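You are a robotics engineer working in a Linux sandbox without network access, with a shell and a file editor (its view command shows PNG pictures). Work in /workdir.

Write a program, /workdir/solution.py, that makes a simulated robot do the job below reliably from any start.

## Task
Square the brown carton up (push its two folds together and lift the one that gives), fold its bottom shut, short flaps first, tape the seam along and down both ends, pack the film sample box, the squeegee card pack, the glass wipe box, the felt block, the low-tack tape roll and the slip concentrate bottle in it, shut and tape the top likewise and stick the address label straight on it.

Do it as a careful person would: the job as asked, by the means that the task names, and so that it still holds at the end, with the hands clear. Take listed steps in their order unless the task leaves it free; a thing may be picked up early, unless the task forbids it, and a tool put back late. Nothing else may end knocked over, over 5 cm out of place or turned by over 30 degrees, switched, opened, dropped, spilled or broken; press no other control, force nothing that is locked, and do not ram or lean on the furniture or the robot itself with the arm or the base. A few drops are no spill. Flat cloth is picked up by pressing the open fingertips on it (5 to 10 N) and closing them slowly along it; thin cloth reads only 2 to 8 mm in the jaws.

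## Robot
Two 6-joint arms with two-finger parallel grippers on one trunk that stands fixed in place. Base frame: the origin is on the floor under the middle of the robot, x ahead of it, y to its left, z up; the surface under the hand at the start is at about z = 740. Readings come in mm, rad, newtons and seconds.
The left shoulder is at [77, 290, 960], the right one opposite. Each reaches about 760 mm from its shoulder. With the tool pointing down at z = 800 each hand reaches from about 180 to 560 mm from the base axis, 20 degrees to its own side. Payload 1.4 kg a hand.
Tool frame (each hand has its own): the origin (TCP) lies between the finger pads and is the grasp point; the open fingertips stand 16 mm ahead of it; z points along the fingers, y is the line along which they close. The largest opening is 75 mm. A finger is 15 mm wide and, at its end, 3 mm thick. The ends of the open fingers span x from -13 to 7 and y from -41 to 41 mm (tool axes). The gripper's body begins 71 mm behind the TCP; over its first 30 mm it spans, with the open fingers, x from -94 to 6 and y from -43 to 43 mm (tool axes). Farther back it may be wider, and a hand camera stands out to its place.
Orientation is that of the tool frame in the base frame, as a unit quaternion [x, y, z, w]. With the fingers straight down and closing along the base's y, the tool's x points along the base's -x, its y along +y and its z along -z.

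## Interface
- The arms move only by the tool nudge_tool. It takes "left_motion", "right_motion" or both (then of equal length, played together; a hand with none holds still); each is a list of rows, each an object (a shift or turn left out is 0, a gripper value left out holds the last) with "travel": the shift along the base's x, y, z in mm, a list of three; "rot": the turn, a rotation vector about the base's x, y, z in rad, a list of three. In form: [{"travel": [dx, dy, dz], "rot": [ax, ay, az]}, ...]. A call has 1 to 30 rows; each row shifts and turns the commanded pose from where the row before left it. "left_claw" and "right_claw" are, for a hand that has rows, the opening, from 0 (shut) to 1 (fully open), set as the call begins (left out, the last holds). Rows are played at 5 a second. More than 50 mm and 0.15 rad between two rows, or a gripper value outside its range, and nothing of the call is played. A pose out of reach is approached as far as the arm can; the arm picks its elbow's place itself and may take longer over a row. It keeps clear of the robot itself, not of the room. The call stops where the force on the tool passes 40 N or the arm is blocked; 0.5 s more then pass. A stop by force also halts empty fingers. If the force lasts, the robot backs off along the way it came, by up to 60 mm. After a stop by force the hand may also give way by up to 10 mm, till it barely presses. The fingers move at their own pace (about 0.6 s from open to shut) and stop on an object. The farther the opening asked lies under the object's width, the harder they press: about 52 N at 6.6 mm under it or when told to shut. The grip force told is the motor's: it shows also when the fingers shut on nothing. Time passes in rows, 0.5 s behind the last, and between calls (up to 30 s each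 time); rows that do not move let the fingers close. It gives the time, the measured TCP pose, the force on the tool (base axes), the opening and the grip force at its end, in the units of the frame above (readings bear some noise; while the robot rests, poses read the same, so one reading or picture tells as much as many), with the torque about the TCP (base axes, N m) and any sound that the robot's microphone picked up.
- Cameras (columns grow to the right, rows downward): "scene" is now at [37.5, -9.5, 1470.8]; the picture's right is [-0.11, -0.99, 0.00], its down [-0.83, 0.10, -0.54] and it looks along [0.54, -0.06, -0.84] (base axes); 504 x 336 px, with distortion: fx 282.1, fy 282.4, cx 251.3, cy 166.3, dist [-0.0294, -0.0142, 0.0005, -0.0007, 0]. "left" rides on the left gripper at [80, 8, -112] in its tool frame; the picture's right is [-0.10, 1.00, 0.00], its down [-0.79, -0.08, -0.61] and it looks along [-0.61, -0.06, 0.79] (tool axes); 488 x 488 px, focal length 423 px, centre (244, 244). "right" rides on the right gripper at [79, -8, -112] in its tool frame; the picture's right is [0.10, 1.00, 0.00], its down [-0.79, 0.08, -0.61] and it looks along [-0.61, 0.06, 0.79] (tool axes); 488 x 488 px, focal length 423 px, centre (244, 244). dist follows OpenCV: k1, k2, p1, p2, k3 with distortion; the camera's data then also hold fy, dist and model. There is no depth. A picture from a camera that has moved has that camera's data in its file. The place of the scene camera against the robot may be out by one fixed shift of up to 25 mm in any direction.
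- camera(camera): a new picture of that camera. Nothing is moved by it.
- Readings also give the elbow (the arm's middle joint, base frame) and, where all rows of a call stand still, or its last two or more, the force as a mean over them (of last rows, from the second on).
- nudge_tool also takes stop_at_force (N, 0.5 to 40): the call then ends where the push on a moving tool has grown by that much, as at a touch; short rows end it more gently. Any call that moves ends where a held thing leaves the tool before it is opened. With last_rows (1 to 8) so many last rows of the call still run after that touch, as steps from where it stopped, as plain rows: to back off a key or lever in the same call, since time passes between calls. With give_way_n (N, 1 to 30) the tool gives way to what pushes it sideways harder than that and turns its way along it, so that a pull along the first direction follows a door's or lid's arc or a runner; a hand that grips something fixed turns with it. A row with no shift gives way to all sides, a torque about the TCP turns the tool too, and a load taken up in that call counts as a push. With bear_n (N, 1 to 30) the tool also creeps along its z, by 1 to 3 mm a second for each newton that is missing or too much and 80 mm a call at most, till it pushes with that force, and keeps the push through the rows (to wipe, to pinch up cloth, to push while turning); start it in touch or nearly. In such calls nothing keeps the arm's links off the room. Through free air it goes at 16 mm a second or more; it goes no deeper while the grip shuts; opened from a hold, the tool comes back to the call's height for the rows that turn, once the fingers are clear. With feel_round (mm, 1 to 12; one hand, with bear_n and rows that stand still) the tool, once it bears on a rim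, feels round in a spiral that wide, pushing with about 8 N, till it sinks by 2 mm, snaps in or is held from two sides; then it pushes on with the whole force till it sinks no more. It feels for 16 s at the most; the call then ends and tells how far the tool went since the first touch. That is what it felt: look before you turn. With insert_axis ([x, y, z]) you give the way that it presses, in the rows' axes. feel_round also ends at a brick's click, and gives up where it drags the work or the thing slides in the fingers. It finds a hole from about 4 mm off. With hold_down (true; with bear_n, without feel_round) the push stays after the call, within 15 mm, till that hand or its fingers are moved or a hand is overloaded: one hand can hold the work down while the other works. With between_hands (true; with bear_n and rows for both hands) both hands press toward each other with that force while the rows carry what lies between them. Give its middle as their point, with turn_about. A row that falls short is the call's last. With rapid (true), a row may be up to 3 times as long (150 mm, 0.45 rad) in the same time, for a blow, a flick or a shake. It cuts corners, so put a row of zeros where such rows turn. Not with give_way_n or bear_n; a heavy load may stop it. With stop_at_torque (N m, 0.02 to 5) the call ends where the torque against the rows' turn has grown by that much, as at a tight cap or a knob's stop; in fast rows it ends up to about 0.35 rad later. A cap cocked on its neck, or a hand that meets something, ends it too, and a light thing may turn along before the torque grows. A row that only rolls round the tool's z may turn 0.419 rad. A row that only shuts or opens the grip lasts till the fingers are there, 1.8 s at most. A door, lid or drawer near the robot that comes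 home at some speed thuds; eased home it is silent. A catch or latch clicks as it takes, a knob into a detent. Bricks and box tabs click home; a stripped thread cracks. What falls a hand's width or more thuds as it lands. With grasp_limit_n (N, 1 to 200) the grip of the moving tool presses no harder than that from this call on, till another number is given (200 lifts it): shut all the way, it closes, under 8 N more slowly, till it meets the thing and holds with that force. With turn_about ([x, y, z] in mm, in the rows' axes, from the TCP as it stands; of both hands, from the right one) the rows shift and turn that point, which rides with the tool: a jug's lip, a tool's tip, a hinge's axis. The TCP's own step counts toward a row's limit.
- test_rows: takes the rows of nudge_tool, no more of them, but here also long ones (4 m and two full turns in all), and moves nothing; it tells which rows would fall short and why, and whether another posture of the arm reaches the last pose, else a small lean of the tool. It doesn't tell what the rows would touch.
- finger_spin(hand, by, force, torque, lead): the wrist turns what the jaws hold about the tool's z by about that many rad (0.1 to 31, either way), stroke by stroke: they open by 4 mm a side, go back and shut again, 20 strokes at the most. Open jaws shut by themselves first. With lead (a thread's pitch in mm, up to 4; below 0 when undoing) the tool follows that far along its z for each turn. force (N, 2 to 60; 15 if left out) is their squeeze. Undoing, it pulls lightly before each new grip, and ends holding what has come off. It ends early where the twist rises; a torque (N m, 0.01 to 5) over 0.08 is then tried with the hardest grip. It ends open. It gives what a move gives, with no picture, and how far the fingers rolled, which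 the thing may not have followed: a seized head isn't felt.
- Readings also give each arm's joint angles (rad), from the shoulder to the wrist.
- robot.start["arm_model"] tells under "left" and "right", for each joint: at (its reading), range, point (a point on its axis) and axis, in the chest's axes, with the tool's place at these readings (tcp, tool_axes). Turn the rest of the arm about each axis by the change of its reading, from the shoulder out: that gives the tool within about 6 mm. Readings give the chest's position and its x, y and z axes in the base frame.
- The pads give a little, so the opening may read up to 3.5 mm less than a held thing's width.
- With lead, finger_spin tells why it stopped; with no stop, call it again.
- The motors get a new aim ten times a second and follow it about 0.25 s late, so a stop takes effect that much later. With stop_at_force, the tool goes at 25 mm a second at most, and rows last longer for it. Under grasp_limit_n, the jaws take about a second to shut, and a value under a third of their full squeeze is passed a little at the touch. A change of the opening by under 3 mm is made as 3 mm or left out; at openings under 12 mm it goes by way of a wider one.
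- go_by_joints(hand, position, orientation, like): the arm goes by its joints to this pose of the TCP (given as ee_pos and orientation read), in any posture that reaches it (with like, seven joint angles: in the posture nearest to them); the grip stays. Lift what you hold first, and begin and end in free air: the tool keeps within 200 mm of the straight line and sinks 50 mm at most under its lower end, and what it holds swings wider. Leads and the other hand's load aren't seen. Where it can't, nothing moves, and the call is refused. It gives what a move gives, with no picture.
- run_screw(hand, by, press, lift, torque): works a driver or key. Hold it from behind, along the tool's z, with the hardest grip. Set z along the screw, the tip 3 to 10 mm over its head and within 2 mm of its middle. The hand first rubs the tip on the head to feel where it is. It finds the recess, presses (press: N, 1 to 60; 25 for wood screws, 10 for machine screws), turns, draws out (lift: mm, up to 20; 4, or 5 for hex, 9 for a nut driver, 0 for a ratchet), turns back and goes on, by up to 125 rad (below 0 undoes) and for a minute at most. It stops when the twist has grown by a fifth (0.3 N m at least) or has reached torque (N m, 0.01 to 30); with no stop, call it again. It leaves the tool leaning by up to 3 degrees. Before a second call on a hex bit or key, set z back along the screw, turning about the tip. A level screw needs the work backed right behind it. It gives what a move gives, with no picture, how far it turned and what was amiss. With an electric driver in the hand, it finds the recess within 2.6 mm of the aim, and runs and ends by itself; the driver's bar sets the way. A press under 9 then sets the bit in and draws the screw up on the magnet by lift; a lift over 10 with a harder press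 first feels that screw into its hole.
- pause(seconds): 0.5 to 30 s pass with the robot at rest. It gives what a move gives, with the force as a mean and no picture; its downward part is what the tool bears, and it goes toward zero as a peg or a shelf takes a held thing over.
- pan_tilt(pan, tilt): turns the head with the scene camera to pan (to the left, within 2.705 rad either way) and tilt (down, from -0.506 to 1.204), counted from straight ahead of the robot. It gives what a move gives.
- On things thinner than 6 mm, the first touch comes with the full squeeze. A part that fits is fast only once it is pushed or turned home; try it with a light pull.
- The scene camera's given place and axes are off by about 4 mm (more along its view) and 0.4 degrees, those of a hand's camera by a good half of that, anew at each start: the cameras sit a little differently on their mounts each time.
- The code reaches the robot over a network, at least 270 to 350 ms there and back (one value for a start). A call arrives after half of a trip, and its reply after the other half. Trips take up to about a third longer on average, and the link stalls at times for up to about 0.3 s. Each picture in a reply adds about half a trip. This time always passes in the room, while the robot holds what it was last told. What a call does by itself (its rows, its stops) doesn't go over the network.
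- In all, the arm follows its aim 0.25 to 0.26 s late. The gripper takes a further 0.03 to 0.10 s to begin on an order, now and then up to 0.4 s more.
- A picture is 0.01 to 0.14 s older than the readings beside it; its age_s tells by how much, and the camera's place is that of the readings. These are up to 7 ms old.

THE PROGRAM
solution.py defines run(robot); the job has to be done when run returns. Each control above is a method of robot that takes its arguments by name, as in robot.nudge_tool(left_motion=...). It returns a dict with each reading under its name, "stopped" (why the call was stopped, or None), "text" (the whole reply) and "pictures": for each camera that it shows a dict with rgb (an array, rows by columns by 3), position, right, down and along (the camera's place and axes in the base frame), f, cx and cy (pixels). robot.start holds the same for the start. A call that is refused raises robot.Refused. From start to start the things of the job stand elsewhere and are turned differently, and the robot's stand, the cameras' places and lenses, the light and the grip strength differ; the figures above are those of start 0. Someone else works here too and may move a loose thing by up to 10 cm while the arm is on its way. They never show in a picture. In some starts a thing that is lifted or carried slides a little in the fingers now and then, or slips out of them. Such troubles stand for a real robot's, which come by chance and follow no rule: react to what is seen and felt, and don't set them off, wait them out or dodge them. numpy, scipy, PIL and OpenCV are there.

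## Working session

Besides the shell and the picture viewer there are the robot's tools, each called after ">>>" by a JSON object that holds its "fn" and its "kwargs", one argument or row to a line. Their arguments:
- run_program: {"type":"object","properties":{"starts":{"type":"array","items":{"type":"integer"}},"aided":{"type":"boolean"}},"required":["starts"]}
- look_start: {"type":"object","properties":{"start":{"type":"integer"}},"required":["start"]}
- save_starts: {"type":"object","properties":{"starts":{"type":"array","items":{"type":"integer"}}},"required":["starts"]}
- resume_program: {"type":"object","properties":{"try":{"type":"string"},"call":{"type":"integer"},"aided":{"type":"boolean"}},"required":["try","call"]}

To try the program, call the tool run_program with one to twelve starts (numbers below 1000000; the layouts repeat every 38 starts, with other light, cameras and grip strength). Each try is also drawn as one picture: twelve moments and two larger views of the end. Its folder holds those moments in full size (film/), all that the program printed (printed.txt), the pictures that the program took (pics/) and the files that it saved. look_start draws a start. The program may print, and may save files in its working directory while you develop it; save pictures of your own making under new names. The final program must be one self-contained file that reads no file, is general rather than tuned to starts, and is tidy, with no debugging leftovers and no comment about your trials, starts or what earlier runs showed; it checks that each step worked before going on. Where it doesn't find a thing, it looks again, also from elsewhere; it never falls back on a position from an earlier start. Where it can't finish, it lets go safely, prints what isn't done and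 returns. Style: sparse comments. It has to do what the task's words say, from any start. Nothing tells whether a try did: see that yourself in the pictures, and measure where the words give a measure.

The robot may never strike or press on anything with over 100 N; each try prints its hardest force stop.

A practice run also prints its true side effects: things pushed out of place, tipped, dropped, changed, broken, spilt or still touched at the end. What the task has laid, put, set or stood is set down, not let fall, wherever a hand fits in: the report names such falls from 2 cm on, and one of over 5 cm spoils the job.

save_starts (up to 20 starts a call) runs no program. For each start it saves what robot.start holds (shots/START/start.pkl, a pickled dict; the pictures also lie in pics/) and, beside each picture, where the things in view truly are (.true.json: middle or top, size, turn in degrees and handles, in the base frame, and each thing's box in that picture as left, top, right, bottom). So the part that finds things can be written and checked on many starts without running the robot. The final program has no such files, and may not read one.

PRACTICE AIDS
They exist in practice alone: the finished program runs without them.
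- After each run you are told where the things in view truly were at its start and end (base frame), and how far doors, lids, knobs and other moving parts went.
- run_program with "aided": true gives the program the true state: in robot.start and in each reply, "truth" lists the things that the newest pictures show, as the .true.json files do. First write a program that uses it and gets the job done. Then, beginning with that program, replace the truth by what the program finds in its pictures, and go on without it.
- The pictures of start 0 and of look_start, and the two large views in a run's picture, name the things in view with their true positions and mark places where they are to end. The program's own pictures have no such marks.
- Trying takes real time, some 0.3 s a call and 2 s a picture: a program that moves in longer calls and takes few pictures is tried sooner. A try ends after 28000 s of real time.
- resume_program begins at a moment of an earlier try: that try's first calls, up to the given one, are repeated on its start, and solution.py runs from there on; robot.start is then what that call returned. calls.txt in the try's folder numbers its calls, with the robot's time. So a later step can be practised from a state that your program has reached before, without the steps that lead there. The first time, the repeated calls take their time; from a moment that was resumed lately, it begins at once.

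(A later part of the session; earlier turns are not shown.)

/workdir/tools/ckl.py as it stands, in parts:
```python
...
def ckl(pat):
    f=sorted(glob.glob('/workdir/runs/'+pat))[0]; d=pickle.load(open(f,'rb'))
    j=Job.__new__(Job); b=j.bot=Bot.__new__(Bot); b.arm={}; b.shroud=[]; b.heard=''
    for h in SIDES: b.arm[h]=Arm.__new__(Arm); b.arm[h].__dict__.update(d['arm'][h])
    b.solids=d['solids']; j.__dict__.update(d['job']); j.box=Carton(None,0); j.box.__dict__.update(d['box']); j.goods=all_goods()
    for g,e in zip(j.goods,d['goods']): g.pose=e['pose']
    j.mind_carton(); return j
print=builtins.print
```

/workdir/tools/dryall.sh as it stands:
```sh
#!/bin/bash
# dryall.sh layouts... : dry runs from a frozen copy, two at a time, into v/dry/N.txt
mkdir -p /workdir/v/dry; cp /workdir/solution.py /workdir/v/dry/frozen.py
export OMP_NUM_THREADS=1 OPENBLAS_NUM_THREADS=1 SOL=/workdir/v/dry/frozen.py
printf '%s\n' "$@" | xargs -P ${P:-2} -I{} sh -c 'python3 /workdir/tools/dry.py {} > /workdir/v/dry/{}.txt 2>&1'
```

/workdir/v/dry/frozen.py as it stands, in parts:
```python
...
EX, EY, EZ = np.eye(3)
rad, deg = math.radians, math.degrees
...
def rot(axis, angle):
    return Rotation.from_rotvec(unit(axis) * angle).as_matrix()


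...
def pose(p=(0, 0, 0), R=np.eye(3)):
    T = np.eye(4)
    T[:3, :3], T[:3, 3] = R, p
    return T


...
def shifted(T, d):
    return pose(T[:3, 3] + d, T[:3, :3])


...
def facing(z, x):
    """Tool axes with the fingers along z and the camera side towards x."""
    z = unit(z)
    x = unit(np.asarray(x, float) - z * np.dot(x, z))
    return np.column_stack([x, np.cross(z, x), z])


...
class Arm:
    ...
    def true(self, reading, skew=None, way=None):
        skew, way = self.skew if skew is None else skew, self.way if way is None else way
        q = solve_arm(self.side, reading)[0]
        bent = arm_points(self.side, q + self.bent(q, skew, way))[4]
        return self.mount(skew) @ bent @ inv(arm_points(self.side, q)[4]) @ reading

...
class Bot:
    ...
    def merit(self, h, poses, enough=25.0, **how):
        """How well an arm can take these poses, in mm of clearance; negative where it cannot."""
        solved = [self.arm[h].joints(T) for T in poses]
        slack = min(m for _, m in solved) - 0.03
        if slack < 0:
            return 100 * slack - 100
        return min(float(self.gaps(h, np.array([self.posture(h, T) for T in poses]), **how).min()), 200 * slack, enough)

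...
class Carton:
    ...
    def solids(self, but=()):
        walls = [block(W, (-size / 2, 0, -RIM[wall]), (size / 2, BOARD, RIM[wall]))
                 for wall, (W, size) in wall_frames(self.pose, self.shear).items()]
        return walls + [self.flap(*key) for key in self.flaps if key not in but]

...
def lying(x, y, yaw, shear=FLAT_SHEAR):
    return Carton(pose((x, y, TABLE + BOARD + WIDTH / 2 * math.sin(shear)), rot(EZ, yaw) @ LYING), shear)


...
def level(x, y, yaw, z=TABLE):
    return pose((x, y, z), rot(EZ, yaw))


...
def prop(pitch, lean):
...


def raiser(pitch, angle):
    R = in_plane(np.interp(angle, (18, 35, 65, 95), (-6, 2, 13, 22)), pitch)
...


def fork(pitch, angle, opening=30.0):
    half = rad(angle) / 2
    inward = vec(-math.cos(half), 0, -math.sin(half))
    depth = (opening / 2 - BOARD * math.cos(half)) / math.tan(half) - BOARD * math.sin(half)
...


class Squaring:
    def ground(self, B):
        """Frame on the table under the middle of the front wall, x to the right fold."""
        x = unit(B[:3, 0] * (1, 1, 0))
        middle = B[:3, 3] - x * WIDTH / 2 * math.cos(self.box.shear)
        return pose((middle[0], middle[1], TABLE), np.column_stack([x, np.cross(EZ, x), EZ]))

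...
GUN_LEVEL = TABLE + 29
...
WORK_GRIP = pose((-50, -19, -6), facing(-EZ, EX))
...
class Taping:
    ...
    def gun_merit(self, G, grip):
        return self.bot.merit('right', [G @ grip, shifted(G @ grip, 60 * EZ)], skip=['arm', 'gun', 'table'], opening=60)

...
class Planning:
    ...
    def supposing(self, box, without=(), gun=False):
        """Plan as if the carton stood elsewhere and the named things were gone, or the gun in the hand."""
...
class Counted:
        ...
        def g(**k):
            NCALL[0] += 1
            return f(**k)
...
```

```bash
cd /workdir; (P=2 tools/dryall.sh 22 16 23 24 25 26 27 28 29 30 31 32 34 35 36 37 > /dev/null 2>&1 &); cat src/square.py; W=170 tools/lg 77_71 'CK make room' 'zzzz' | head -120
```

```text
# ---------------------------------------------------------------- squaring

def in_plane(lean, pitch):
    """Tool axes in the flat carton's frame: fingers leant towards its right fold, and pitched towards its top."""
    return rot(EX, rad(pitch)) @ facing((math.sin(rad(lean)), 0, -math.cos(rad(lean))), -EY)


def lying_on(F, angle):
    return lying(*apply(F, (WIDTH / 2 * math.cos(rad(angle)), 0, 0))[:2], heading_of(F[:3, 0]), rad(angle))


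def right_corner(angle):
    return vec(LENGTH / 2 + WIDTH * math.cos(rad(angle)), 0, BOARD + WIDTH * math.sin(rad(angle)))


def diagonal(angle):
    return unit(vec(-LENGTH / 2, 0, BOARD) - right_corner(angle))


def prop(pitch, lean):
    return pointed((-LENGTH / 2 - 2, 0, 0), in_plane(lean, pitch))


def raiser(pitch, angle):
    R = in_plane(np.interp(angle, (18, 35, 65, 95), (-6, 2, 13, 22)), pitch)
    return pointed(right_corner(angle) + (np.interp(angle, (2, 25), (3, 7)), 0, 0) + R[:, 2] * np.interp(angle, (2, 14, 50), (9.2, 10, 18)), R)


def fork(pitch, angle, opening=30.0):
    half = rad(angle) / 2
    inward = vec(-math.cos(half), 0, -math.sin(half))
    depth = (opening / 2 - BOARD * math.cos(half)) / math.tan(half) - BOARD * math.sin(half)
    return pointed(right_corner(angle) + depth * inward, in_plane(-np.clip(90 - angle / 2, 28, 58), pitch))


class Squaring:
    def ground(self, B):
        """Frame on the table under the middle of the front wall, x to the right fold."""
        x = unit(B[:3, 0] * (1, 1, 0))
        middle = B[:3, 3] - x * WIDTH / 2 * math.cos(self.box.shear)
        return pose((middle[0], middle[1], TABLE), np.column_stack([x, np.cross(EZ, x), EZ]))

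    def squaring_merit(self, F, skip=()):
        """How well the hands can square the carton on the frame F, and with what pitch each."""
        b, how = self.bot, dict(skip=['arm', 'table', 'carton', *skip], opening=0)
        left = max((b.merit('left', [F @ prop(p, 25), F @ prop(p, 40), shifted(F @ prop(p, 25), 50 * EZ)], **how) - 0.4 * abs(p - 8), p) for p in (8, 0, 16, 24))
        right = max((b.merit('right', [F @ raiser(p, a) for a in (2, 50, 95)] + [F @ fork(p, a) for a in (45, 90, 140)], **how) - 0.4 * abs(p - 8), p)
                    for p in (8, 16, 24, 32))
        return min(left[0], right[0]), left[1], right[1]

    def flat_spot(self, skip=()):
        """The place nearest to the flat carton's at which it can be squared well."""
        here = place_of(self.box.pose)
        others = self.besides('carton', *skip)
        places = [here] + [vec(x, y, rad(a)) for x in range(350, 511, 20) for y in range(-190, 51, 20) for a in (-90, -100, -80, -110, -70)]

        def effort(x):
            return norm(x[:2] - here[:2]) + 150 * abs(wrap(x[2] - here[2]))
        best = (-1e3, here)
        for x in sorted(places, key=effort):
            toll = 0.03 * effort(x) + 6 * (effort(x) > 0)
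            points = beads(lying(*x).solids(), 40)[:, :3]
            room = min(distances(points, others).min() - 15, self.on_table(points) + 50, 25) if effort(x) else 25
            F = self.ground(lying(*x).pose)
            if room - toll > best[0]:
                room = min(room, self.squaring_merit(F, skip)[0])
            if room - toll > best[0] + 1:
                with self.supposing(lying_on(F, 86), skip):
                    room = min(room, max((way[0] + 5 for way in self.pinches('bottom', self.tape_spot)), default=-100))
                best = max(best, (room - toll, x), key=rating)
        print('   flat spot', best[0], here, best[1]) #DEV
        return best[1]

    def flat_change(self, goal):
        change = goal - place_of(self.box.pose)
        return np.r_[change[:2], wrap(change[2])]

    def slide_flat(self, goal):
        """Slide and turn the flat carton with a fingertip of each hand on it."""
        b, here = self.bot, place_of(self.box.pose)
        change = self.flat_change(goal)
        change *= min(1, rad(50) / (abs(change[2]) + 1e-6))
        path = [level(*(here + t * change), TABLE + 11) for t in np.linspace(0, 1, 7)]

        def options(h):
            for spot, lean, veer in itertools.product([(x, y, 0) for x in (-130, -70, 0, 70, 130) for y in (-85, 0, 85)], (20, 35, 50), (0, 20)):
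                points = [apply(P, spot) for P in path]
                poses = [pointed(p, leaning(heading_of(p - (60, SIGN[h] * 300, 0)) + SIGN[h] * rad(-veer), rad(lean), math.pi)) for p in points]
                yield b.merit(h, poses[::3] + [shifted(poses[0], 40 * EZ)], 15, skip=['arm', 'table', 'carton'], opening=0) - 0.05 * lean, vec(*spot), poses

        def pairs():
            lefts, rights = ([o for o in options(h) if o[0] > -5] for h in SIDES)
            balls = [[b.arm[h].balls(np.array([b.posture(h, T) for T in o[2][::3]]), 0) for o in group] for h, group in zip(SIDES, (lefts, rights))]
            for (left, one), (right, two) in itertools.product(zip(lefts, balls[0]), zip(rights, balls[1])):
                if norm(left[1] - right[1]) > 135:
                    yield min(left[0], right[0], ball_gaps(one, two).min() - 35) - 0.02 * norm(left[1] + right[1]), left[2], right[2]
        poses = dict(zip(SIDES, self.choose(pairs(), 'slide the carton', -10)))
        self.together(**{h: shifted(poses[h][0], 40 * EZ) for h in SIDES}, claw={'left': 0, 'right': 0})
        if self.stirred():
            return
        b.move(**{h: poses[h][0] for h in SIDES}, speed=50)
        b.move(press={h: -7 * EZ for h in SIDES}, least=3)
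        b.move(**{h: poses[h][1:] for h in SIDES}, speed=50, rest=1)
        self.note('slid') #DEV
        b.move(press={h: np.zeros(3) for h in SIDES}, least=2)
        b.move(**{h: shifted(poses[h][-1], 40 * EZ) for h in SIDES}, speed=90)
        self.box = lying(*(here + change))
        self.retire()
        self.find_flat()

    def open_flat(self, squeeze):
        """Push the two folds together and lift the right one, which gives."""
        b, box = self.bot, self.box
        F = self.ground(box.pose)
        _, low, high = self.squaring_merit(F)
        x = F[:3, 0]
        left, right = F @ prop(low, 25), F @ raiser(high, 2.2)
        self.together(left=shifted(left, 45 * EZ - 13 * x), right=shifted(right, 45 * EZ + 12 * x), claw={'left': 0, 'right': 0})
        if self.stirred():
            return
        b.move(left=shifted(left, 18 * EZ - 13 * x), right=shifted(right, 18 * EZ + 12 * x), speed=80)
        b.settle(*SIDES)
        b.move(left=shifted(left, -13 * x), right=shifted(right, 12 * x), speed=40)
        b.move(left=left, right=right, speed=40)
        b.move(press={'left': squeeze * x - 2 * EZ, 'right': -squeeze * x + 0.5 * EZ}, least=10)
        b.move(right=[F @ raiser(high, a) for a in (6, 12)], speed=10)
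        self.note('lift') #DEV
        for angles, force in (((18, 25), squeeze - 10), ((35, 45), 6), ((55, 65, 75), 4), ((85, 95), 3.5)):
            push = force * F[:3, :3] @ diagonal(angles[-1])
            stop = b.move(right=[F @ raiser(high, a) for a in angles], press={'right': push, 'left': -(push @ x) * x - 2 * EZ}, speed=45)
            self.note('arc') #DEV
            if stop or norm(b.error('right')) > 25:
                break
        back = [F @ raiser(high, a) for a in range(angles[-1], min(angles[-1], 45) - 1, -10)]
        b.move(right=back, press={h: np.zeros(3) for h in SIDES}, speed=70)
        b.move(left=shifted(left, 50 * EZ - 25 * x), right=shifted(back[-1], 45 * EZ + 35 * x), speed=80)
        self.resurvey([lying_on(F, shear) for shear in (43, 2.2, 20, 65)])

    def set_square(self, most):
        """Bend the walls past square, so far that they spring back to it."""
        b, box = self.bot, self.box
        F, start = self.ground(box.pose), deg(box.shear)
        _, low, high = self.squaring_merit(F)
        x = F[:3, 0]
        left, right = F @ prop(low, 40), F @ fork(high, start, 17 if start < 50 else 30)
        self.together(left=shifted(left, 30 * EZ - 20 * x), right=right @ pose((0, 0, -55)), claw={'left': 0, 'right': 30})
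        if self.stirred():
            return
        b.move(left=shifted(left, 12 * EZ - 10 * x), right=right @ pose((0, 0, -30)), speed=60)
        b.settle(*SIDES)
        b.move(left=[shifted(left, -10 * x), left], right=[right @ pose((0, 0, -10)), right], speed=30)
        # A wide fork would clamp the fold while it is sharp.
        for until, opening, force in ((max(start, 42), 17, 8), (58, 17, 6), (75, 30, 5), (100, 30, 5))[2 * (start >= 50):]:
            push, angles = force * F[:3, :3] @ diagonal(until), np.linspace(start, max(start, until), 4)[1:]
            stop = b.move(right=[F @ fork(high, a, opening) for a in angles], claw={'right': opening}, speed=45,
                          press={'right': push - 7 * EZ * (until == 100), 'left': -(push @ x) * x - 2 * EZ})
            self.note('fork') #DEV
            if stop or norm(b.error('left')) > 20:
                raise Trouble('the walls do not give')
            start = angles[-1]
        b.move(left=shifted(left, 12 * EZ - 35 * x), right=F @ fork(high, 104), press={'left': np.zeros(3), 'right': -10 * EZ - 1.5 * x}, speed=45)
        b.move(left=b.reachable('left', shifted(left, 70 * EZ - 130 * x)), speed=120)
        self.note('alone') #DEV
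        b.move(right=[F @ fork(high, a) for a in np.linspace(110, most, 5)], press={'right': -5.5 * EZ}, speed=45, rest=5)
        self.note('most') #DEV
        b.move(right=[F @ fork(high, a) for a in np.linspace(most, 92, 6)[1:]], press={'right': -2 * EZ}, speed=50)
        b.move(right=[F @ fork(high, 86) @ pose((0, 0, z)) for z in (-5, -50)], press={'right': np.zeros(3)}, speed=50)
        self.resurvey([lying_on(F, shear) for shear in (86, 45, 65, 105)])
CK make room 196s call +97
 flat spot 7.024748343861486 [484.4 44.6 -0.1] [470. 30. -1.2]
 choose slide the carton [14.0]
survey v33 208s 0.94 1.00 37 at 484,44,746 y-7 sh2
 slid 216s box 482,32,746 yaw-34 z0.56,0.83,0.00 sh2 | l e-29,9,1 F-4,1,12 r e22,2,4 F3,0,4 
 flat spot 9.671166466579301 [482.8 31.1 -0.7] [470. 30. -1.2]
 choose slide the carton [14.0]
survey v35 234s 0.94 1.00 40 at 482,30,746 y-37 sh2
 slid 242s box 475,29,746 yaw-64 z0.90,0.44,-0.00 sh2 | l e-12,5,0 F-2,1,9 r e19,1,5 F3,0,5 
survey v37 254s 0.93 0.99 42 at 476,30,746 y-65 sh2
 lift 268s box 482,25,759 yaw-67 z0.92,0.38,0.00 sh12 | l e10,0,1 F-7,19,-3 r e9,-5,4 F8,-17,-1 
 arc 270s box 480,29,772 yaw-67 z0.92,0.39,-0.00 sh22 | l e11,0,1 F-4,10,-1 r e8,-3,2 F6,-12,1 
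 arc 272s box 477,41,793 yaw-66 z0.92,0.40,-0.00 sh41 | l e12,0,1 F-1,4,0 r e9,-6,4 F3,-6,2 
 arc 275s box 463,74,817 yaw-66 z0.91,0.41,-0.00 sh75 | l e13,1,2 F0,2,1 r e6,0,13 F1,-4,5 
 arc 277s box 454,94,820 yaw-66 z0.91,0.41,-0.00 sh92 Lt3 | l e13,1,2 F0,2,1 r e9,-6,15 F2,-3,4 
survey v38 282s 0.93 0.99 81 at 479,39,786 y-66 sh35
survey v38 282s 0.52 0.96 0 at 482,27,746 y-66 sh2 | err [ 3 -12 -41] r[0 0 0] sh-34
survey v38 282s 0.93 0.99 81 at 479,39,786 y-66 sh35
 !! margin right -0.3 [-0.01, 1.45, 0.24, 1.67, 0.46, -0.92]
survey v39 287s 0.93 0.99 81 at 479,39,786 y-66 sh35
 !! margin right -0.3 [-0.01, 1.45, 0.24, 1.67, 0.46, -0.92]
 !! margin right -0.23 [0.04, 1.47, 0.24, 1.56, 0.45, -0.83]
 !! margin right -0.16 [0.09, 1.49, 0.24, 1.44, 0.44, -0.72]
 fork 297s box 474,44,809 yaw-68 z0.93,0.38,-0.00 sh59 | l e6,-10,5 F-1,2,-1 r e-22,19,-28 F3,0,-1 
 fork 299s box 472,57,832 yaw-67 z0.92,0.38,-0.02 sh61 | l e6,-9,4 F0,1,-1 r e-14,13,-17 F1,-1,0 
 fork 301s box 454,77,865 yaw-71 z0.95,0.33,-0.00 sh55 | l e5,-7,3 F0,0,-1 r e-13,10,-16 F0,0,0 
 fork 304s box 438,95,888 yaw-74 z0.95,0.30,0.04 sh48 | l e5,-7,2 F0,0,-1 r e-27,-9,-51 F0,0,0 
 alone 308s box 402,169,798 yaw-65 z0.91,0.42,0.00 sh46 | r e-26,-22,-61 F0,0,-1 
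 most 312s box 382,237,786 yaw-65 z0.91,0.42,0.00 sh34 | l e-1,3,0 F-1,1,1 r e-10,-34,-40 F1,-3,0 
survey v40 319s 0.32 0.72 -28 at 363,154,818 y-65 sh84 | err [-20 -84 31] r[0 0 0] sh50
survey v40 319s 0.29 0.68 -22 at 430,137,785 y-65 sh34 | err [ 48 -101 -1] r[0 0 0] sh-0
survey v40 319s 0.27 0.67 -21 at 428,137,787 y-65 sh35 | err [ 45 -101 1] r[0 0 0] sh1
survey v40 319s 0.46 0.80 -2 at 357,161,817 y-64 sh97 | err [-25 -76 31] r[0 0 1] sh63
survey v41 325s 0.25 0.86 -27 at 362,210,817 y-94 sh98 | err [-21 -28 31] r[ 0 0 -30] sh64
survey v41 325s 0.90 1.00 82 at 383,238,785 y-65 sh33
survey v41 325s 0.23 0.85 -23 at 367,204,816 y-91 sh104 | err [-16 -33 29] r[ 0 0 -26] sh70
survey v42 332s 0.91 1.00 83 at 383,238,785 y-65 sh34
 >> [334.1] left hand out of reach, approached as far as the arm can: row 3 (row 3: the arm would meet the robot's body; short by 5.0 mm and 0.0 rad)
 >> [335.2] left hand out of reach, approached as far as the arm can: row 1 (row 1: the arm would meet the robot's body; short by 11.0 mm and 0.017 rad)
 >> [336.3] left hand out of reach, approached as far as the arm can: row 1 (row 1: the arm would meet the robot's body; short by 6.0 mm and 0.035 rad)
 fork 336s box 383,237,787 yaw-65 z0.90,0.43,0.00 sh35 | 
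square the carton up: the walls do not give
CK trouble 336s call +156
 rebase left [-3.4 -3.3 -9.9]
 rebase right [-6.1 7.6 -6.8]
survey v44 347s 0.91 1.00 83 at 382,241,783 y-65 sh32
 poster [706.84, 6.57, -0.02, 0.51, 421.53, 303.35]
 stock v44 glass 1.78 [457 507] err [-0. 3.] 1
 stock v44 low-t 1.87 [625 371] err [1. 2.] 0
 stock v44 squee 0.89 MISSING 
 stock v44 film 1.65 [382 562] err [-1. 2.] -0
 stock v44 felt 1.75 [299 434] err [-1. 0.] -1
 stock v44 slip 1.58 [271 511] err [-1. 3.] 0
survey v45 354s 0.91 0.99 82 at 382,241,783 y-65 sh32
 >> [363.0] left hand out of reach, approached as far as the arm can: row 1 (row 1: the arm would meet the robot's body; short by 10.0 mm and 0.035 rad)
 fork 363s box 386,231,794 yaw-64 z0.89,0.44,0.11 sh36 Fb5 Lb-3 Rb2 | 
square the carton up: the walls do not give
CK trouble 363s call +170
 >> [368.2] stopped in row 4 (right hand): the held thing left the tool; the commanded pose is now the measured one
survey v47 375s 0.67 0.98 42 at 361,261,765 y-59 sh17 | err [-2 8 -5] r[-6 -4 -3] sh0
 poster [706.81, 6.6, -0.02, 0.51, 421.52, 303.36]
 stock v47 glass 1.77 [457 507] err [-0. 3.] 1
 stock v47 low-t 1.87 [625 371] err [1. 2.] 0
 stock v47 squee 1.70 [505 357] err [-1. 0.] 1
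 stock v47 film 1.67 [380 562] err [-3. 2.] -1
 stock v47 felt 1.67 [285 447] err [-2. -0.] -2
 stock v47 slip 1.40 [271 511] err [-1. 3.] 0
square the carton up: no free way for the left and right arm
CK trouble 378s call +178
survey v49 382s 0.65 0.99 26 at 371,265,758 y-60 sh11 | err [ 8 12 -12] r[-6 -4 -5] sh-6
 poster [706.81, 6.58, -0.02, 0.51, 421.46, 303.36]
 stock v49 glass 1.78 [457 507] err [-0. 3.] 2
 stock v49 low-t 1.87 [625 371] err [1. 2.] 0
 stock v49 squee 1.70 [505 357] err [-1. 0.] 0
 stock v49 film 1.66 [380 562] err [-3. 2.] -1
 stock v49 felt 1.68 [284 446] err [-3. -1.] -7
 stock v49 slip 1.40 [271 511] err [-1. 3.] 0
survey v50 390s 0.65 0.99 23 at 371,266,758 y-60 sh11 | err [ 8 13 -12] r[-6 -4 -5] sh-5
 >> [396.5] left hand out of reach, approached as far as the arm can: row 1 (row 1: the arm would meet the robot's body; short by 3.0 mm and 0.0 rad)
 >> [397.7] left hand out of reach, approached as far as the arm can: row 1 (row 1: the arm would meet the robot's body; short by 12.0 mm and 0.017 rad)
 >> [398.9] left hand out of reach, approached as far as the arm can: row 1 (row 1: the arm would meet the robot's body; short by 7.0 mm and 0.035 rad)
 lift 402s box 358,261,771 yaw-56 z0.83,0.56,-0.00 sh17 | r e-3,2,-9 F1,2,-3 
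 >> [403.1] left hand out of reach, approached as far as the arm can: row 1 (row 1: the arm would meet the robot's body; short by 4.0 mm and 0.017 rad)
 arc 403s box 357,263,773 yaw-56 z0.83,0.56,-0.00 sh19 | 
survey v51 406s 0.60 0.98 44 at 362,266,769 y-58 sh20 | err [ 3 1 -6] r[-7 -4 -3] sh-1
survey v51 406s 0.48 0.99 8 at 375,286,746 y-56 sh2 | err [ 17 21 -30] r[-7 -4 -1] sh-19
survey v51 406s 0.60 0.98 44 at 362,265,769 y-58 sh20 | err [ 3 1 -7] r[-7 -4 -3] sh-1
survey v51 406s 0.60 0.98 44 at 362,266,769 y-58 sh20 | err [ 3 1 -7] r[-7 -4 -3] sh-1
square the carton up: an arm was stopped on its way: the push gave way
CK trouble 411s call +198
```

```bash
cd /workdir; grep -h "flat spot" runs/07[457]_*/log.txt | cut -c1-90 | sort -k3 -n | head -30; cat v/dry/22.txt | cut -c1-150 | head -50
```

```text
   flat spot 7.024748343861486 [484.4  44.6  -0.1] [470.   30.   -1.2]
   flat spot 7.024748343861486 [484.4  44.6  -0.1] [470.   30.   -1.2]
   flat spot 8.78574957005831 [ 483.5 -200.3   -1.4] [ 490.  -190.    -1.6]
   flat spot 8.78574957005831 [ 483.5 -200.3   -1.4] [ 490.  -190.    -1.6]
   flat spot 9.671166466579301 [482.8  31.1  -0.7] [470.   30.   -1.2]
   flat spot 10.265518496921995 [ 431.9 -171.7   -2.9] [ 430.  -170.    -1.9]
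   flat spot 10.265518496921995 [ 431.9 -171.7   -2.9] [ 430.  -170.    -1.9]
   flat spot 10.634208824927276 [503.7  58.6  -1.2] [470.   10.   -1.2]
   flat spot 10.634208824927276 [503.7  58.6  -1.2] [470.   10.   -1.2]
   flat spot 12.864718778195105 [433.8 -66.8  -1. ] [430.  -70.   -1.4]
   flat spot 12.864718778195105 [433.8 -66.8  -1. ] [430.  -70.   -1.4]
   flat spot 13.636012112843861 [ 359.8 -101.4   -1.3] [ 370.  -110.    -1.7]
   flat spot 13.674708649428114 [444.3 -76.7  -1.3] [430.  -50.   -1.6]
   flat spot 13.674708649428114 [444.3 -76.7  -1.3] [430.  -50.   -1.6]
   flat spot 13.868239996488313 [ 359.8 -101.4   -1.3] [ 370.  -110.    -1.7]
   flat spot 14.205276248356597 [406.9 -52.5  -2. ] [410.  -70.   -1.7]
   flat spot 14.205276248356597 [406.9 -52.5  -2. ] [410.  -70.   -1.7]
   flat spot 14.463377377233192 [ 416.7 -165.2   -2.1] [ 416.7 -165.2   -2.1]
   flat spot 15.0142217308073 [ 363.5 -154.6   -2. ] [ 390.  -150.    -1.9]
   flat spot 15.0142217308073 [ 363.5 -154.6   -2. ] [ 390.  -150.    -1.9]
   flat spot 17.41823381953722 [ 411.9 -119.3   -1.5] [ 411.9 -119.3   -1.5]
   flat spot 18.6 [437.5   9.3  -1.4] [437.5   9.3  -1.4]
   flat spot 21.8 [439.9 -38.1  -1.6] [439.9 -38.1  -1.6]
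```

```bash
cd /workdir; cat tools/ckl.py; cat > /tmp/land.py <<'E'
import sys; sys.path.insert(0,'/workdir/tools')
from ckl import *
import glob
print(sorted(glob.glob('/workdir/runs/077_start71/ck_*')))
j=ckl('077_start71/ck_19*')
b=j.bot
how=dict(skip=['arm','table','carton','gun']+[g.name for g in j.goods],opening=0)
def m(F):
    left = max(b.merit('left', [F @ prop(p, 25), F @ prop(p, 40), shifted(F @ prop(p, 25), 50 * EZ)], **how) - 0.4 * abs(p - 8) for p in (8, 0, 16, 24))
    r1 = max(b.merit('right', [F @ raiser(p, a) for a in (2, 50, 95)] + [F @ fork(p, a) for a in (45, 90, 140)], **how) - 0.4 * abs(p - 8) for p in (8, 16, 24, 32))
    r2 = max(b.merit('right', [F @ raiser(p, a) for a in (2, 50, 95)] + [F @ fork(p, a) for a in (90, 140)]+[F@fork(p,32,17)@pose((0,0,z)) for z in (0,-55)], **how) - 0.4 * abs(p - 8) for p in (8, 16, 24, 32))
    return left,r1,r2
for a in (-70,-80,-90,-105):
    print('yaw',a)
    for x in (370,410,450,490):
        print(x,' '.join('%4d/%4d/%4d'%m(j.ground(lying(x,y,rad(a)).pose)) for y in range(-190,51,40)))
E
python3 /tmp/land.py
```

```text
"""ckl(file): a Job restored from a checkpoint, without robot"""
exec(open('/workdir/tools/lib.py').read())
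import glob
def ckl(pat):
    f=sorted(glob.glob('/workdir/runs/'+pat))[0]; d=pickle.load(open(f,'rb'))
    j=Job.__new__(Job); b=j.bot=Bot.__new__(Bot); b.arm={}; b.shroud=[]; b.heard=''
    for h in SIDES: b.arm[h]=Arm.__new__(Arm); b.arm[h].__dict__.update(d['arm'][h])
    b.solids=d['solids']; j.__dict__.update(d['job']); j.box=Carton(None,0); j.box.__dict__.update(d['box']); j.goods=all_goods()
    for g,e in zip(j.goods,d['goods']): g.pose=e['pose']
    j.mind_carton(); return j
print=builtins.print
['/workdir/runs/077_start71/ck_102.3_-0.843_213.8_look-round.pkl', '/workdir/runs/077_start71/ck_102.3_-0.843_213.8_plan-the-work.pkl', '/workdir/runs/077_start71/ck_196.3_-0.749_211.7_make-room.pkl', '/workdir/runs/077_start71/ck_336.3_-0.824_456.4_trouble.pkl', '/workdir/runs/077_start71/ck_363.0_-0.798_453.1_trouble.pkl', '/workdir/runs/077_start71/ck_378.0_-0.852_208.4_trouble.pkl', '/workdir/runs/077_start71/ck_410.7_-0.812_476.8_trouble.pkl']
yaw -70
370   -3/-115/-154   -3/  12/-135   -3/  18/-118   -3/  24/   7   -3/  25/  18   -3/  21/  21   -3/  21/  21
410   25/-128/-171   25/  -8/-157   25/  15/-132   25/  19/-112   25/  21/  15   25/  21/  18   25/  18/  18
450   25/-160/-175   25/-126/-166   25/   1/-159   25/  15/-136   25/  18/  -9   25/  18/  15   25/  15/  15
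490   25/-158/-197   25/-148/-181   25/-136/-166   25/  -3/-153   25/  15/-141   25/  15/-130   25/  15/  15
yaw -80
370   25/  18/-123   25/  25/  -2   25/  25/  18   25/  25/  21   25/  25/  25   25/  21/  21   25/  18/  18
410   25/  15/-132   25/  21/-112   25/  25/  15   25/  25/  21   25/  21/  21   25/  18/  18   25/  16/  16
450   25/   8/-150   25/  18/-122   25/  21/   9   25/  21/  18   25/  21/  21   25/  18/  18   25/  15/  15
490   25/-115/-159   25/  15/-151   25/  18/-113   25/  21/  15   25/  18/  18   25/  15/  15   25/-133/-133
yaw -90
370   25/  25/  13   25/  25/  21   25/  25/  25   25/  25/  25   25/  21/  21   25/  18/  18   25/  15/  15
410   25/  25/  12   25/  25/  20   25/  25/  25   25/  21/  21   25/  21/  21   25/  18/  18   25/  15/  15
450   25/  21/   7   25/  25/  18   25/  21/  21   25/  21/  21   25/  18/  18   25/  15/  15   25/-129/-129
490   25/  21/  -4   25/  21/  16   25/  21/  21   25/  18/  18   25/  15/  15   25/  -3/  -3   25/-148/-148
yaw -105
370   25/  23/  18   25/  23/  16   25/  23/  14   25/  11/  11   25/   4/  -6   25/ -21/ -32   25/-126/-126
410   25/  25/  25   25/  25/  25   25/  21/  21   25/  18/  16   25/  15/   7   25/-110/-110   25/-141/-141
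450   25/  25/  25   25/  21/  21   25/  20/  20   25/  18/  18   25/  13/  13   25/-132/-132   25/-151/-151
490   21/  21/  21   21/  18/  18   21/  18/  18   24/  15/  15   24/-116/-116   21/-147/-147   21/-171/-171
```

```bash
cd /workdir; grep -n -i "gun" runs/077_start54/log.txt | cut -c1-170 | head -40; python3 - <<'E'
import json
for s in range(38):
    T={}
    for c in ('left','right','scene'): T.update({x['name']:x for x in json.load(open('/workdir/shots/%d/pics/000_%s.true.json'%(s,c)))['things']})
    g=T.get('red tape gun'); l=T.get('address label')
    print(s, g and ([int(a) for a in g['centre'][:2]],int(g['yaw'])), l and [int(a) for a in l['centre'][:2]], end=' | ')
E
```

```text
249:   seek gun [ 672.7 -561.5]
260:   gun gripped w0.0 1069s box 481,-94,866 yaw-45 sh88 Fb51 Rb94 | l e-4,1,2 F-1,0,2 r e-99,49,-8 F0,0,1 
277:   seek gun [ 667.9 -559.5]
288:   gun gripped w0.0 1099s box 481,-94,866 yaw-45 sh88 Fb51 Rb94 | l e-4,1,3 F-1,0,3 r e-100,49,-4 F-2,1,2 
300:   gun gripped w0.0 1113s box 481,-94,866 yaw-45 sh88 Fb51 Rb94 | l e-4,1,3 F-1,0,3 r e-107,51,-9 F1,1,5 
312:   gun gripped w0.0 1126s box 481,-94,866 yaw-45 sh88 Fb51 Rb94 | l e-4,1,3 F-1,0,3 r e-106,51,-8 F-1,1,3 
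324:   gun gripped w0.0 1139s box 481,-94,866 yaw-45 sh88 Fb51 Rb94 | l e-4,1,3 F-1,0,3 r e-103,51,-8 F0,1,1 
336:   gun gripped w0.0 1153s box 481,-94,866 yaw-45 sh88 Fb51 Rb94 | l e-4,1,4 F-1,0,3 r e-111,53,-9 F1,0,8 
339:fold and tape the bottom: could not take the tape gun
385:   gun gripped w0.0 1193s box 481,-94,866 yaw-45 sh88 Fb51 Rb94 | l e-3,2,4 F-1,0,3 r e-107,53,-8 F1,0,0 
397:   gun gripped w0.0 1208s box 481,-94,866 yaw-45 sh88 Fb51 Rb94 | l e-3,2,4 F-1,0,4 r e-106,55,-9 F3,-1,6 
409:   gun gripped w0.0 1221s box 481,-94,866 yaw-45 sh88 Fb51 Rb94 | l e-3,2,5 F-1,0,4 r e-112,55,-9 F3,-1,7 
421:   gun gripped w0.0 1235s box 481,-94,866 yaw-45 sh88 Rb94 | l e-3,2,5 F-1,0,4 r e-109,54,-9 F3,-1,5 
433:   gun gripped w0.0 1249s box 481,-94,866 yaw-45 sh88 Fb51 Rb94 | l e-3,3,6 F-1,0,5 r e-109,53,-9 F2,0,8 
444:   gun gripped w0.0 1262s box 481,-94,866 yaw-45 sh88 Rb94 | l e-3,3,6 F-1,0,5 r e3,0,5 F-1,1,3 
455:   gun gripped w0.0 1276s box 481,-94,866 yaw-45 sh88 Rb94 | l e-3,3,6 F-1,0,5 r e-106,51,-8 F0,1,1 
467:   gun gripped w0.0 1289s box 481,-94,866 yaw-45 sh88 Fb51 Rb94 | l e-3,3,6 F-1,0,5 r e-109,52,-8 F-1,1,4 
471:fold and tape the bottom: could not take the tape gun
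0 None [630, -435] | 1 None None | 2 None None | 3 None [784, -308] | 4 None [630, -385] | 5 None [530, -385] | 6 None [545, -377] | 7 None [530, -435] | 8 None [637, -379] | 9 None None | 10 None [560, -321] | 11 None [610, -419] | 12 None None | 13 None None | 14 None [589, -400] | 15 None None | 16 None None | 17 None [735, -216] | 18 None [563, -246] | 19 None None | 20 None [580, -385] | 21 None [580, -385] | 22 None [680, -435] | 23 None [580, -235] | 24 None None | 25 ([495, -318], -1) None | 26 None None | 27 None None | 28 None None | 29 None None | 30 None None | 31 None None | 32 ([402, -442], 9) None | 33 None None | 34 None None | 35 None [580, -335] | 36 None None | 37 None None | 
```

```bash
cd /workdir; for n in 22 16 23 24 25 26; do echo "== $n"; grep -v "^   clearing\|^CK\|choose\|^ *[a-z]* [0-9]*s nobox" v/dry/$n.txt | cut -c1-140 | head -12; done
```

```text
== 22
== 22
   flat spot 21.774736790087715 [ 495.  -190.    -1.6] [ 495.  -190.    -1.6]
   spots [ 495. -190.  -90.] [425. -85. 138.] [398.3  63.1 145. ]
  !! margin right -0.38 [-0.47, 1.37, 0.33, 1.91, 0.61, -0.87]
  !! margin right -0.38 [-0.47, 1.37, 0.33, 1.91, 0.61, -0.87]
  !! margin right -0.38 [-0.47, 1.37, 0.33, 1.91, 0.61, -0.86]
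  !! margin right -0.13 [-0.43, 1.22, 0.67, 1.66, 0.59, -0.8]
   clasps [(18, [0.0, -0.71, 0.71], 45), (15, [0.0, 0.84, 0.54], 45)]
   clasps [(18, [0.0, -0.71, 0.71], 45), (15, [0.0, 0.84, 0.54], 45)]
   clasps [(18, [0.0, -0.64, 0.77], 55), (-3, [0.25, -0.68, 0.69], 65)]
   clasps [(6, [-0.0, -0.78, 0.63], 55), (14, [0.27, -0.73, 0.63], 55)]
   clasps [(17, [0.0, -0.72, 0.69], 65), (18, [0.0, -0.71, 0.71], 45)]
== 16
== 23
== 24
== 25
== 25
   flat spot 10.11809676469884 [484.6 -20.4  -1.8] [450.  -10.   -1.6]
   spots [450. -10. -90.] [465. -25. 144.] [440.2 138.6 157. ]
   best -106.55888695409931
   best -106.55888695409931
   best -106.55888695409931
   flat spot 3.954213310926284 [484.6 -20.4  -1.8] [470.  -50.   -1.7]
   flat spot 13.919451398699458 [470.  -50.   -1.7] [470.  -50.   -1.7]
  !! margin left -0.23 [0.42, 1.33, 0.24, 1.45, 0.68, -1.93]
  !! margin left -0.23 [0.42, 1.33, 0.24, 1.46, 0.68, -1.93]
  !! margin left -0.38 [0.38, 1.33, 0.24, 1.49, 0.69, -1.99]
  !! margin left -0.38 [0.38, 1.33, 0.24, 1.49, 0.69, -1.99]
== 26
== 26
   flat spot 15.064060259945746 [442.4   7.4  -1.1] [370.  -30.   -1.4]
   spots [370. -30. -80.] [425.  -5. 144.] [385.4  45.7 142. ]
   flat spot 15.064060259945746 [442.4   7.4  -1.1] [370.  -30.   -1.4]
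   flat spot 25.0 [370.  -30.   -1.4] [370.  -30.   -1.4]
   label at [ 0. 29.  0.] 0.0
dry: 421 calls, 1062 s sim, 54.6 s cpu
```

```bash
cd /workdir; grep -n -i "stock.*gun\|stock v.* red\|spots\|bounds\|poster" runs/077_start54/log.txt | cut -c1-150 | head; sed -n 238,252p runs/077_start54/log.txt | cut -c1-170; sed -n 1,400p src/sight.py | grep -n "def " 
```

```text
1:   poster [848.39, -81.0, 0.06, 0.5, 424.95, 306.29]
4:   poster [829.97, -90.69, 0.06, 0.5, 422.82, 304.86]
15:   spots [ 490. -190.  -90.] [485. -85. 138.] [455.  179.3 163. ]
208:   poster [830.09, -90.61, 0.06, 0.5, 422.87, 304.78]
223:   poster [830.01, -90.64, 0.06, 0.5, 422.95, 304.76]
242:   poster [830.04, -90.62, 0.06, 0.5, 422.91, 304.76]
270:   poster [830.02, -90.57, 0.06, 0.5, 422.83, 304.71]
345:   poster [830.05, -90.62, 0.06, 0.5, 422.82, 304.79]
365:   poster [830.03, -90.59, 0.06, 0.5, 422.86, 304.8]
   confirm v80 0.00 0.00 [ 689. -557.  769.]
  !! margin right -1.24 [-0.44, 1.4, 0.24, 1.49, 1.57, -0.42]
   rebase right [-4.5  8.1 -4. ]
survey v82 1048s 0.91 0.97 106 at 477,-95,865 y-45 sh89 Fb47/51 Bb46/? Lb90/? Rb91/?
   poster [830.04, -90.62, 0.06, 0.5, 422.91, 304.76]
   stock v82 glass 1.66 [441 398] err [ 3. -3.] -7
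   stock v82 low-t 1.78 [538 374] err [2. 1.] 0
   stock v82 squee 1.80 [641 304] err [2. 1.] -2
   stock v82 film  1.79 [720 125] err [2. 0.] -0
   stock v82 felt  1.77 [641 144] err [2. 1.] -0
   stock v82 slip  1.59 [446 326] err [3. 2.] 0
   seek gun [ 672.7 -561.5]
   choose look from close by [27.8, 3030]
  !! margin right -1.19 [-0.44, 1.4, 0.24, 1.49, 1.57, -0.44]
  !! margin right -1.19 [-0.45, 1.4, 0.24, 1.49, 1.57, -0.44]
5:def camera_mount(h):
12:def peering(h, target, R, distance):
18:def finger_clouds(opening):
24:def scene_pose(given, error):
35:    def __init__(self, view, B, reach):
47:    def miss(self, camera, B):
52:    def look(self, name, skip=()):
73:    def sight_flat(self, name, reach):
85:    def adjust(self, sightings):
112:    def varied_poses(self, h, target, count):
129:    def find_flat(self):
136:    def calibrate(self):
167:    def match(self, view, box, flaps, reach):
175:        def model(x):
178:        def shape(x):
194:    def survey(self, flaps=False, reach=20.0, guesses=None, view=None):
205:    def vantage(self, h, points, skip=(), distance=340.0):
210:        def options():
223:    def mind_carton(self):
230:    def inspect(self):
235:    def resurvey(self, guesses, flaps=False):
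243:    def attitudes(self):
255:    def confirm(self, h, name, shape, colours, guess, spread):
272:    def take_stock(self):
286:    def spot(self, view, names):
307:    def seek(self, name, near):
```

View /workdir/runs/077_start54/film.png

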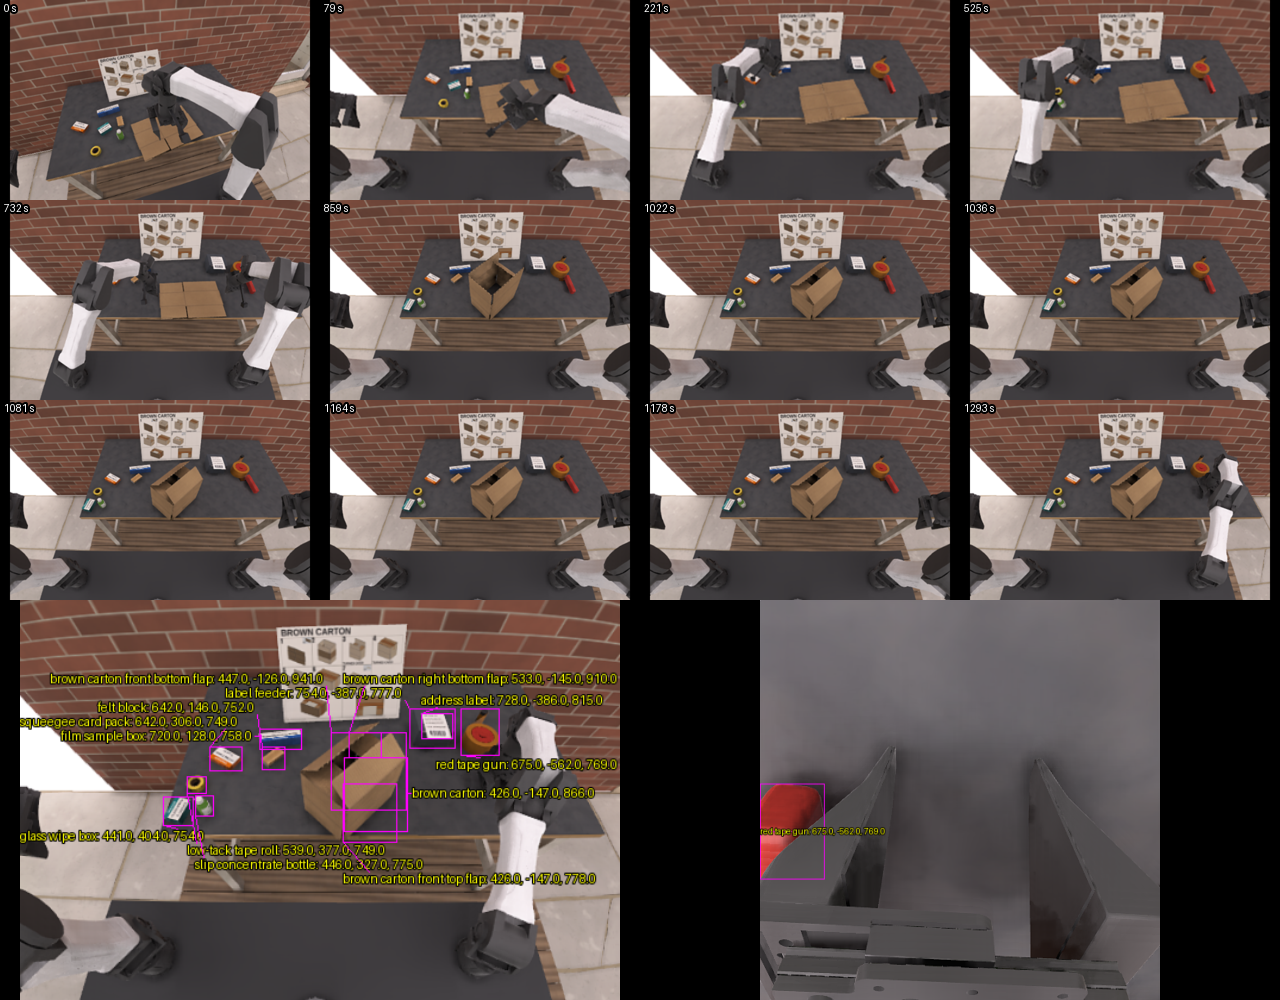

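```bash
cd /workdir; cat > /tmp/g.py <<'E'
import sys; sys.path.insert(0,'/workdir/tools')
from ckl import *
j=ckl('077_start54/ck_10*')
b=j.bot
def hg(a,l): return pose((a,-19,-6),rot(EY,-rad(l))@facing(-EZ,-EX))
for G in [(675,-562,9),(675,-562,-10),(600,-600,0),(760,-600,9),(740,-520,-10),(640,-660,0)]:
    print(G,' | '.join(' '.join('%4d'%j.gun_merit(level(G[0],G[1],rad(G[2]),GUN_LEVEL),hg(a,l)) for l in (0,15,28,40,50)) for a in (-68,-100,-135)))
print(j.bounds)
with j.supposing(j.box,['carton']):
  b.solids.pop('carton')
  for yaw in (35,50,65,80):
    print('yaw',yaw)
    for x in (400,440,480,520,560):
        print(x,' '.join('%4d/%4d/%4d'%tuple(j.gun_merit(level(x,y,rad(yaw),GUN_LEVEL),g) for g in (WORK_GRIP,hg(-68,0),hg(-68,40))) for y in range(-620,-330,45)))
E
python3 /tmp/g.py;  for n in 22 16 23 24 25 26 27 28; do echo "== $n"; grep -v "^   clearing\|^CK\|choose\|^ *[a-z]* [0-9]*s nobox\|clasps" v/dry/$n.txt | cut -c1-140 | head -12; done
```

```text
(675, -562, 9) -233 -186 -148 -101   25 | -208 -164 -129   25   25 | -183 -142   25   25   25
(675, -562, -10) -224 -170 -126   25   25 | -196 -144   25   25   25 | -166 -118   25   25   25
(600, -600, 0) -185 -140   25   25   25 | -161 -120   25   25   25 | -138   25   25   25   25
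(760, -600, 9) -329 -274 -230 -192 -165 | -301 -249 -207 -172 -146 | -271 -223 -184 -151 -127
(740, -520, -10) -268 -207 -159 -119   25 | -236 -179 -133   25   25 | -204 -150   25   25   25
(640, -660, 0) -246 -198 -159 -126   25 | -221 -176 -139   25   25 | -195 -153 -120   25   25
[[ 370. -700.]
 [1086.  448.]]
yaw 35
400   25/  25/  25   25/  25/  25   25/  25/  25   25/  25/  25   25/  25/  25    6/  25/  25 -109/  25/  25
440   25/  25/  25   25/  25/  25   25/  25/  25   25/  25/  25   16/  25/  25 -102/  25/  25 -114/  25/  25
480 -118/-129/  25   25/  25/  25   25/  25/  25   23/  25/  25    5/  25/  25 -107/  25/  25 -118/  25/  25
520 -140/-154/-128 -101/-133/  25   25/  15/  25   13/  25/  25 -101/  25/  25 -111/  25/  25 -121/  25/  25
560 -164/-181/-147 -140/-160/-120 -119/-142/  25    4/-126/  25 -105/  19/  25 -114/  25/  25 -123/  25/  25
yaw 50
400   25/  25/-126   25/  25/  20   25/  25/  25   25/  25/  25   25/  25/  25   25/  25/  25   25/  25/  25
440 -107/  25/-135   25/  25/  14   25/  25/  25   25/  25/  25   25/  25/  25   25/  25/  25   25/  25/  25
480 -137/-134/-152   25/  25/-122   25/  25/  25   25/  25/  25   25/  25/  25   25/  25/  25   19/  25/  25
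520 -160/-160/-171 -136/-138/-141   19/-120/  19   25/  25/  25   25/  25/  25   25/  25/  25   13/  25/  25
560 -186/-188/-192 -161/-166/-162 -139/-148/-135 -120/-132/  25   25/-120/  25   25/  25/  25    8/  25/  25
yaw 65
400   14/  21/-154   25/  25/-137   25/  25/-109   25/  25/-102   25/  25/  13   25/  25/  25   25/  25/  25
440 -134/   8/-171   25/  25/-140   25/  25/-112   25/  25/  10   25/  25/  25   25/  25/  25   25/  25/  25
480 -156/-139/-191 -130/-112/-160   25/  25/-131   25/  25/   6   25/  25/  25   25/  25/  25   25/  25/  25
520 -180/-165/-213 -155/-143/-182 -132/-125/-153   25/  25/-127   25/  25/  25   25/  25/  25   25/  25/  25
560 -207/-193/-237 -181/-172/-206 -159/-153/-177 -139/-138/-151 -123/-125/-128   25/   1/  25   25/  25/  25
yaw 80
400 -128/-113/-182   25/-106/-150   25/   1/-146   25/  19/-126   25/  25/-118   25/  25/-108   25/  25/   4
440 -149/-118/-203 -123/-101/-171   25/  11/-142   25/  25/-131   25/  25/-112   25/  25/-102   25/  25/  16
480 -172/-142/-226 -147/-121/-194 -124/  20/-165   25/  25/-139   25/  25/-122   25/  25/   5   25/  25/  25
520 -198/-168/-251 -172/-147/-219 -150/-129/-190 -130/  18/-164   22/  25/-140   25/  25/-124   25/  25/  19
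560 -226/-197/-278 -201/-176/-246 -178/-158/-217 -158/-142/-191 -141/-130/-167 -127/-121/-147 -103/  14/-129
== 22
== 22
   flat spot 21.774736790087715 [ 495.  -190.    -1.6] [ 495.  -190.    -1.6]
   spots [ 495. -190.  -90.] [425. -85. 138.] [398.3  63.1 145. ]
  !! margin right -0.38 [-0.47, 1.37, 0.33, 1.91, 0.61, -0.87]
  !! margin right -0.38 [-0.47, 1.37, 0.33, 1.91, 0.61, -0.87]
  !! margin right -0.38 [-0.47, 1.37, 0.33, 1.91, 0.61, -0.86]
  !! margin right -0.13 [-0.43, 1.22, 0.67, 1.66, 0.59, -0.8]
   label at [ 0. 29.  0.] 0.0
dry: 466 calls, 1134 s sim, 57.0 s cpu
== 16
== 16
   flat spot 13.91586943815674 [ 485.7 -197.1   -1.4] [ 490.  -190.    -1.6]
   spots [ 490. -190.  -90.] [465. -85. 132.] [448.1 158.7 160. ]
   best -1000.0
   flat spot 13.91586943815674 [ 485.7 -197.1   -1.4] [ 490.  -190.    -1.6]
  !! margin right -0.29 [-0.48, 1.28, 0.51, 1.83, 0.61, -0.87]
  !! margin right -0.29 [-0.48, 1.28, 0.51, 1.83, 0.61, -0.87]
  !! margin right -0.1 [-0.43, 1.18, 0.74, 1.63, 0.59, -0.8]
   label at [ 0. 29.  0.] 0.0
dry: 500 calls, 1194 s sim, 82.8 s cpu
== 23
== 23
   flat spot 18.6 [395.   10.   -1.6] [395.   10.   -1.6]
   spots [395.  10. -90.] [425. -25. 151.] [385.4  45.7 142. ]
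   label at [ 0. 29.  0.] 0.0
dry: 435 calls, 1089 s sim, 57.6 s cpu
== 24
== 25
== 26
== 26
   flat spot 15.064060259945746 [442.4   7.4  -1.1] [370.  -30.   -1.4]
   spots [370. -30. -80.] [425.  -5. 144.] [385.4  45.7 142. ]
   flat spot 15.064060259945746 [442.4   7.4  -1.1] [370.  -30.   -1.4]
   flat spot 25.0 [370.  -30.   -1.4] [370.  -30.   -1.4]
   label at [ 0. 29.  0.] 0.0
dry: 421 calls, 1062 s sim, 54.6 s cpu
== 27
== 27
   flat spot 18.960436288459324 [ 449.9 -123.5   -2. ] [ 449.9 -123.5   -2. ]
   spots [ 449.9 -123.5 -112. ] [425. -85. 138.] [385.4  45.7 142. ]
   best -3.962877901213753
   best -3.962877901213753
   best -3.962877901213753
   flat spot 18.68118360814025 [ 449.9 -123.5   -2. ] [ 449.9 -123.5   -2. ]
  !! margin left -0.36 [0.04, 1.44, 0.24, 1.49, 0.82, -0.46]
  !! margin left -0.36 [0.04, 1.44, 0.24, 1.49, 0.82, -0.46]
   best None
film sample box: found no way to reach the film sample box
TROUBLE found no way to reach the film sample box after ['squeegee card pack']
== 28
== 28
   flat spot 12.99112791262375 [328.1 -27.9  -1.6] [390.  -10.   -1.6]
   spots [390. -10. -90.] [445. -45. 144.] [385.4  45.7 142. ]
   flat spot 14.196817321879509 [328.1 -27.9  -1.6] [370.  -10.   -1.6]
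   label at [-0. 29.  0.] 0.0
dry: 443 calls, 1088 s sim, 60.0 s cpu
```

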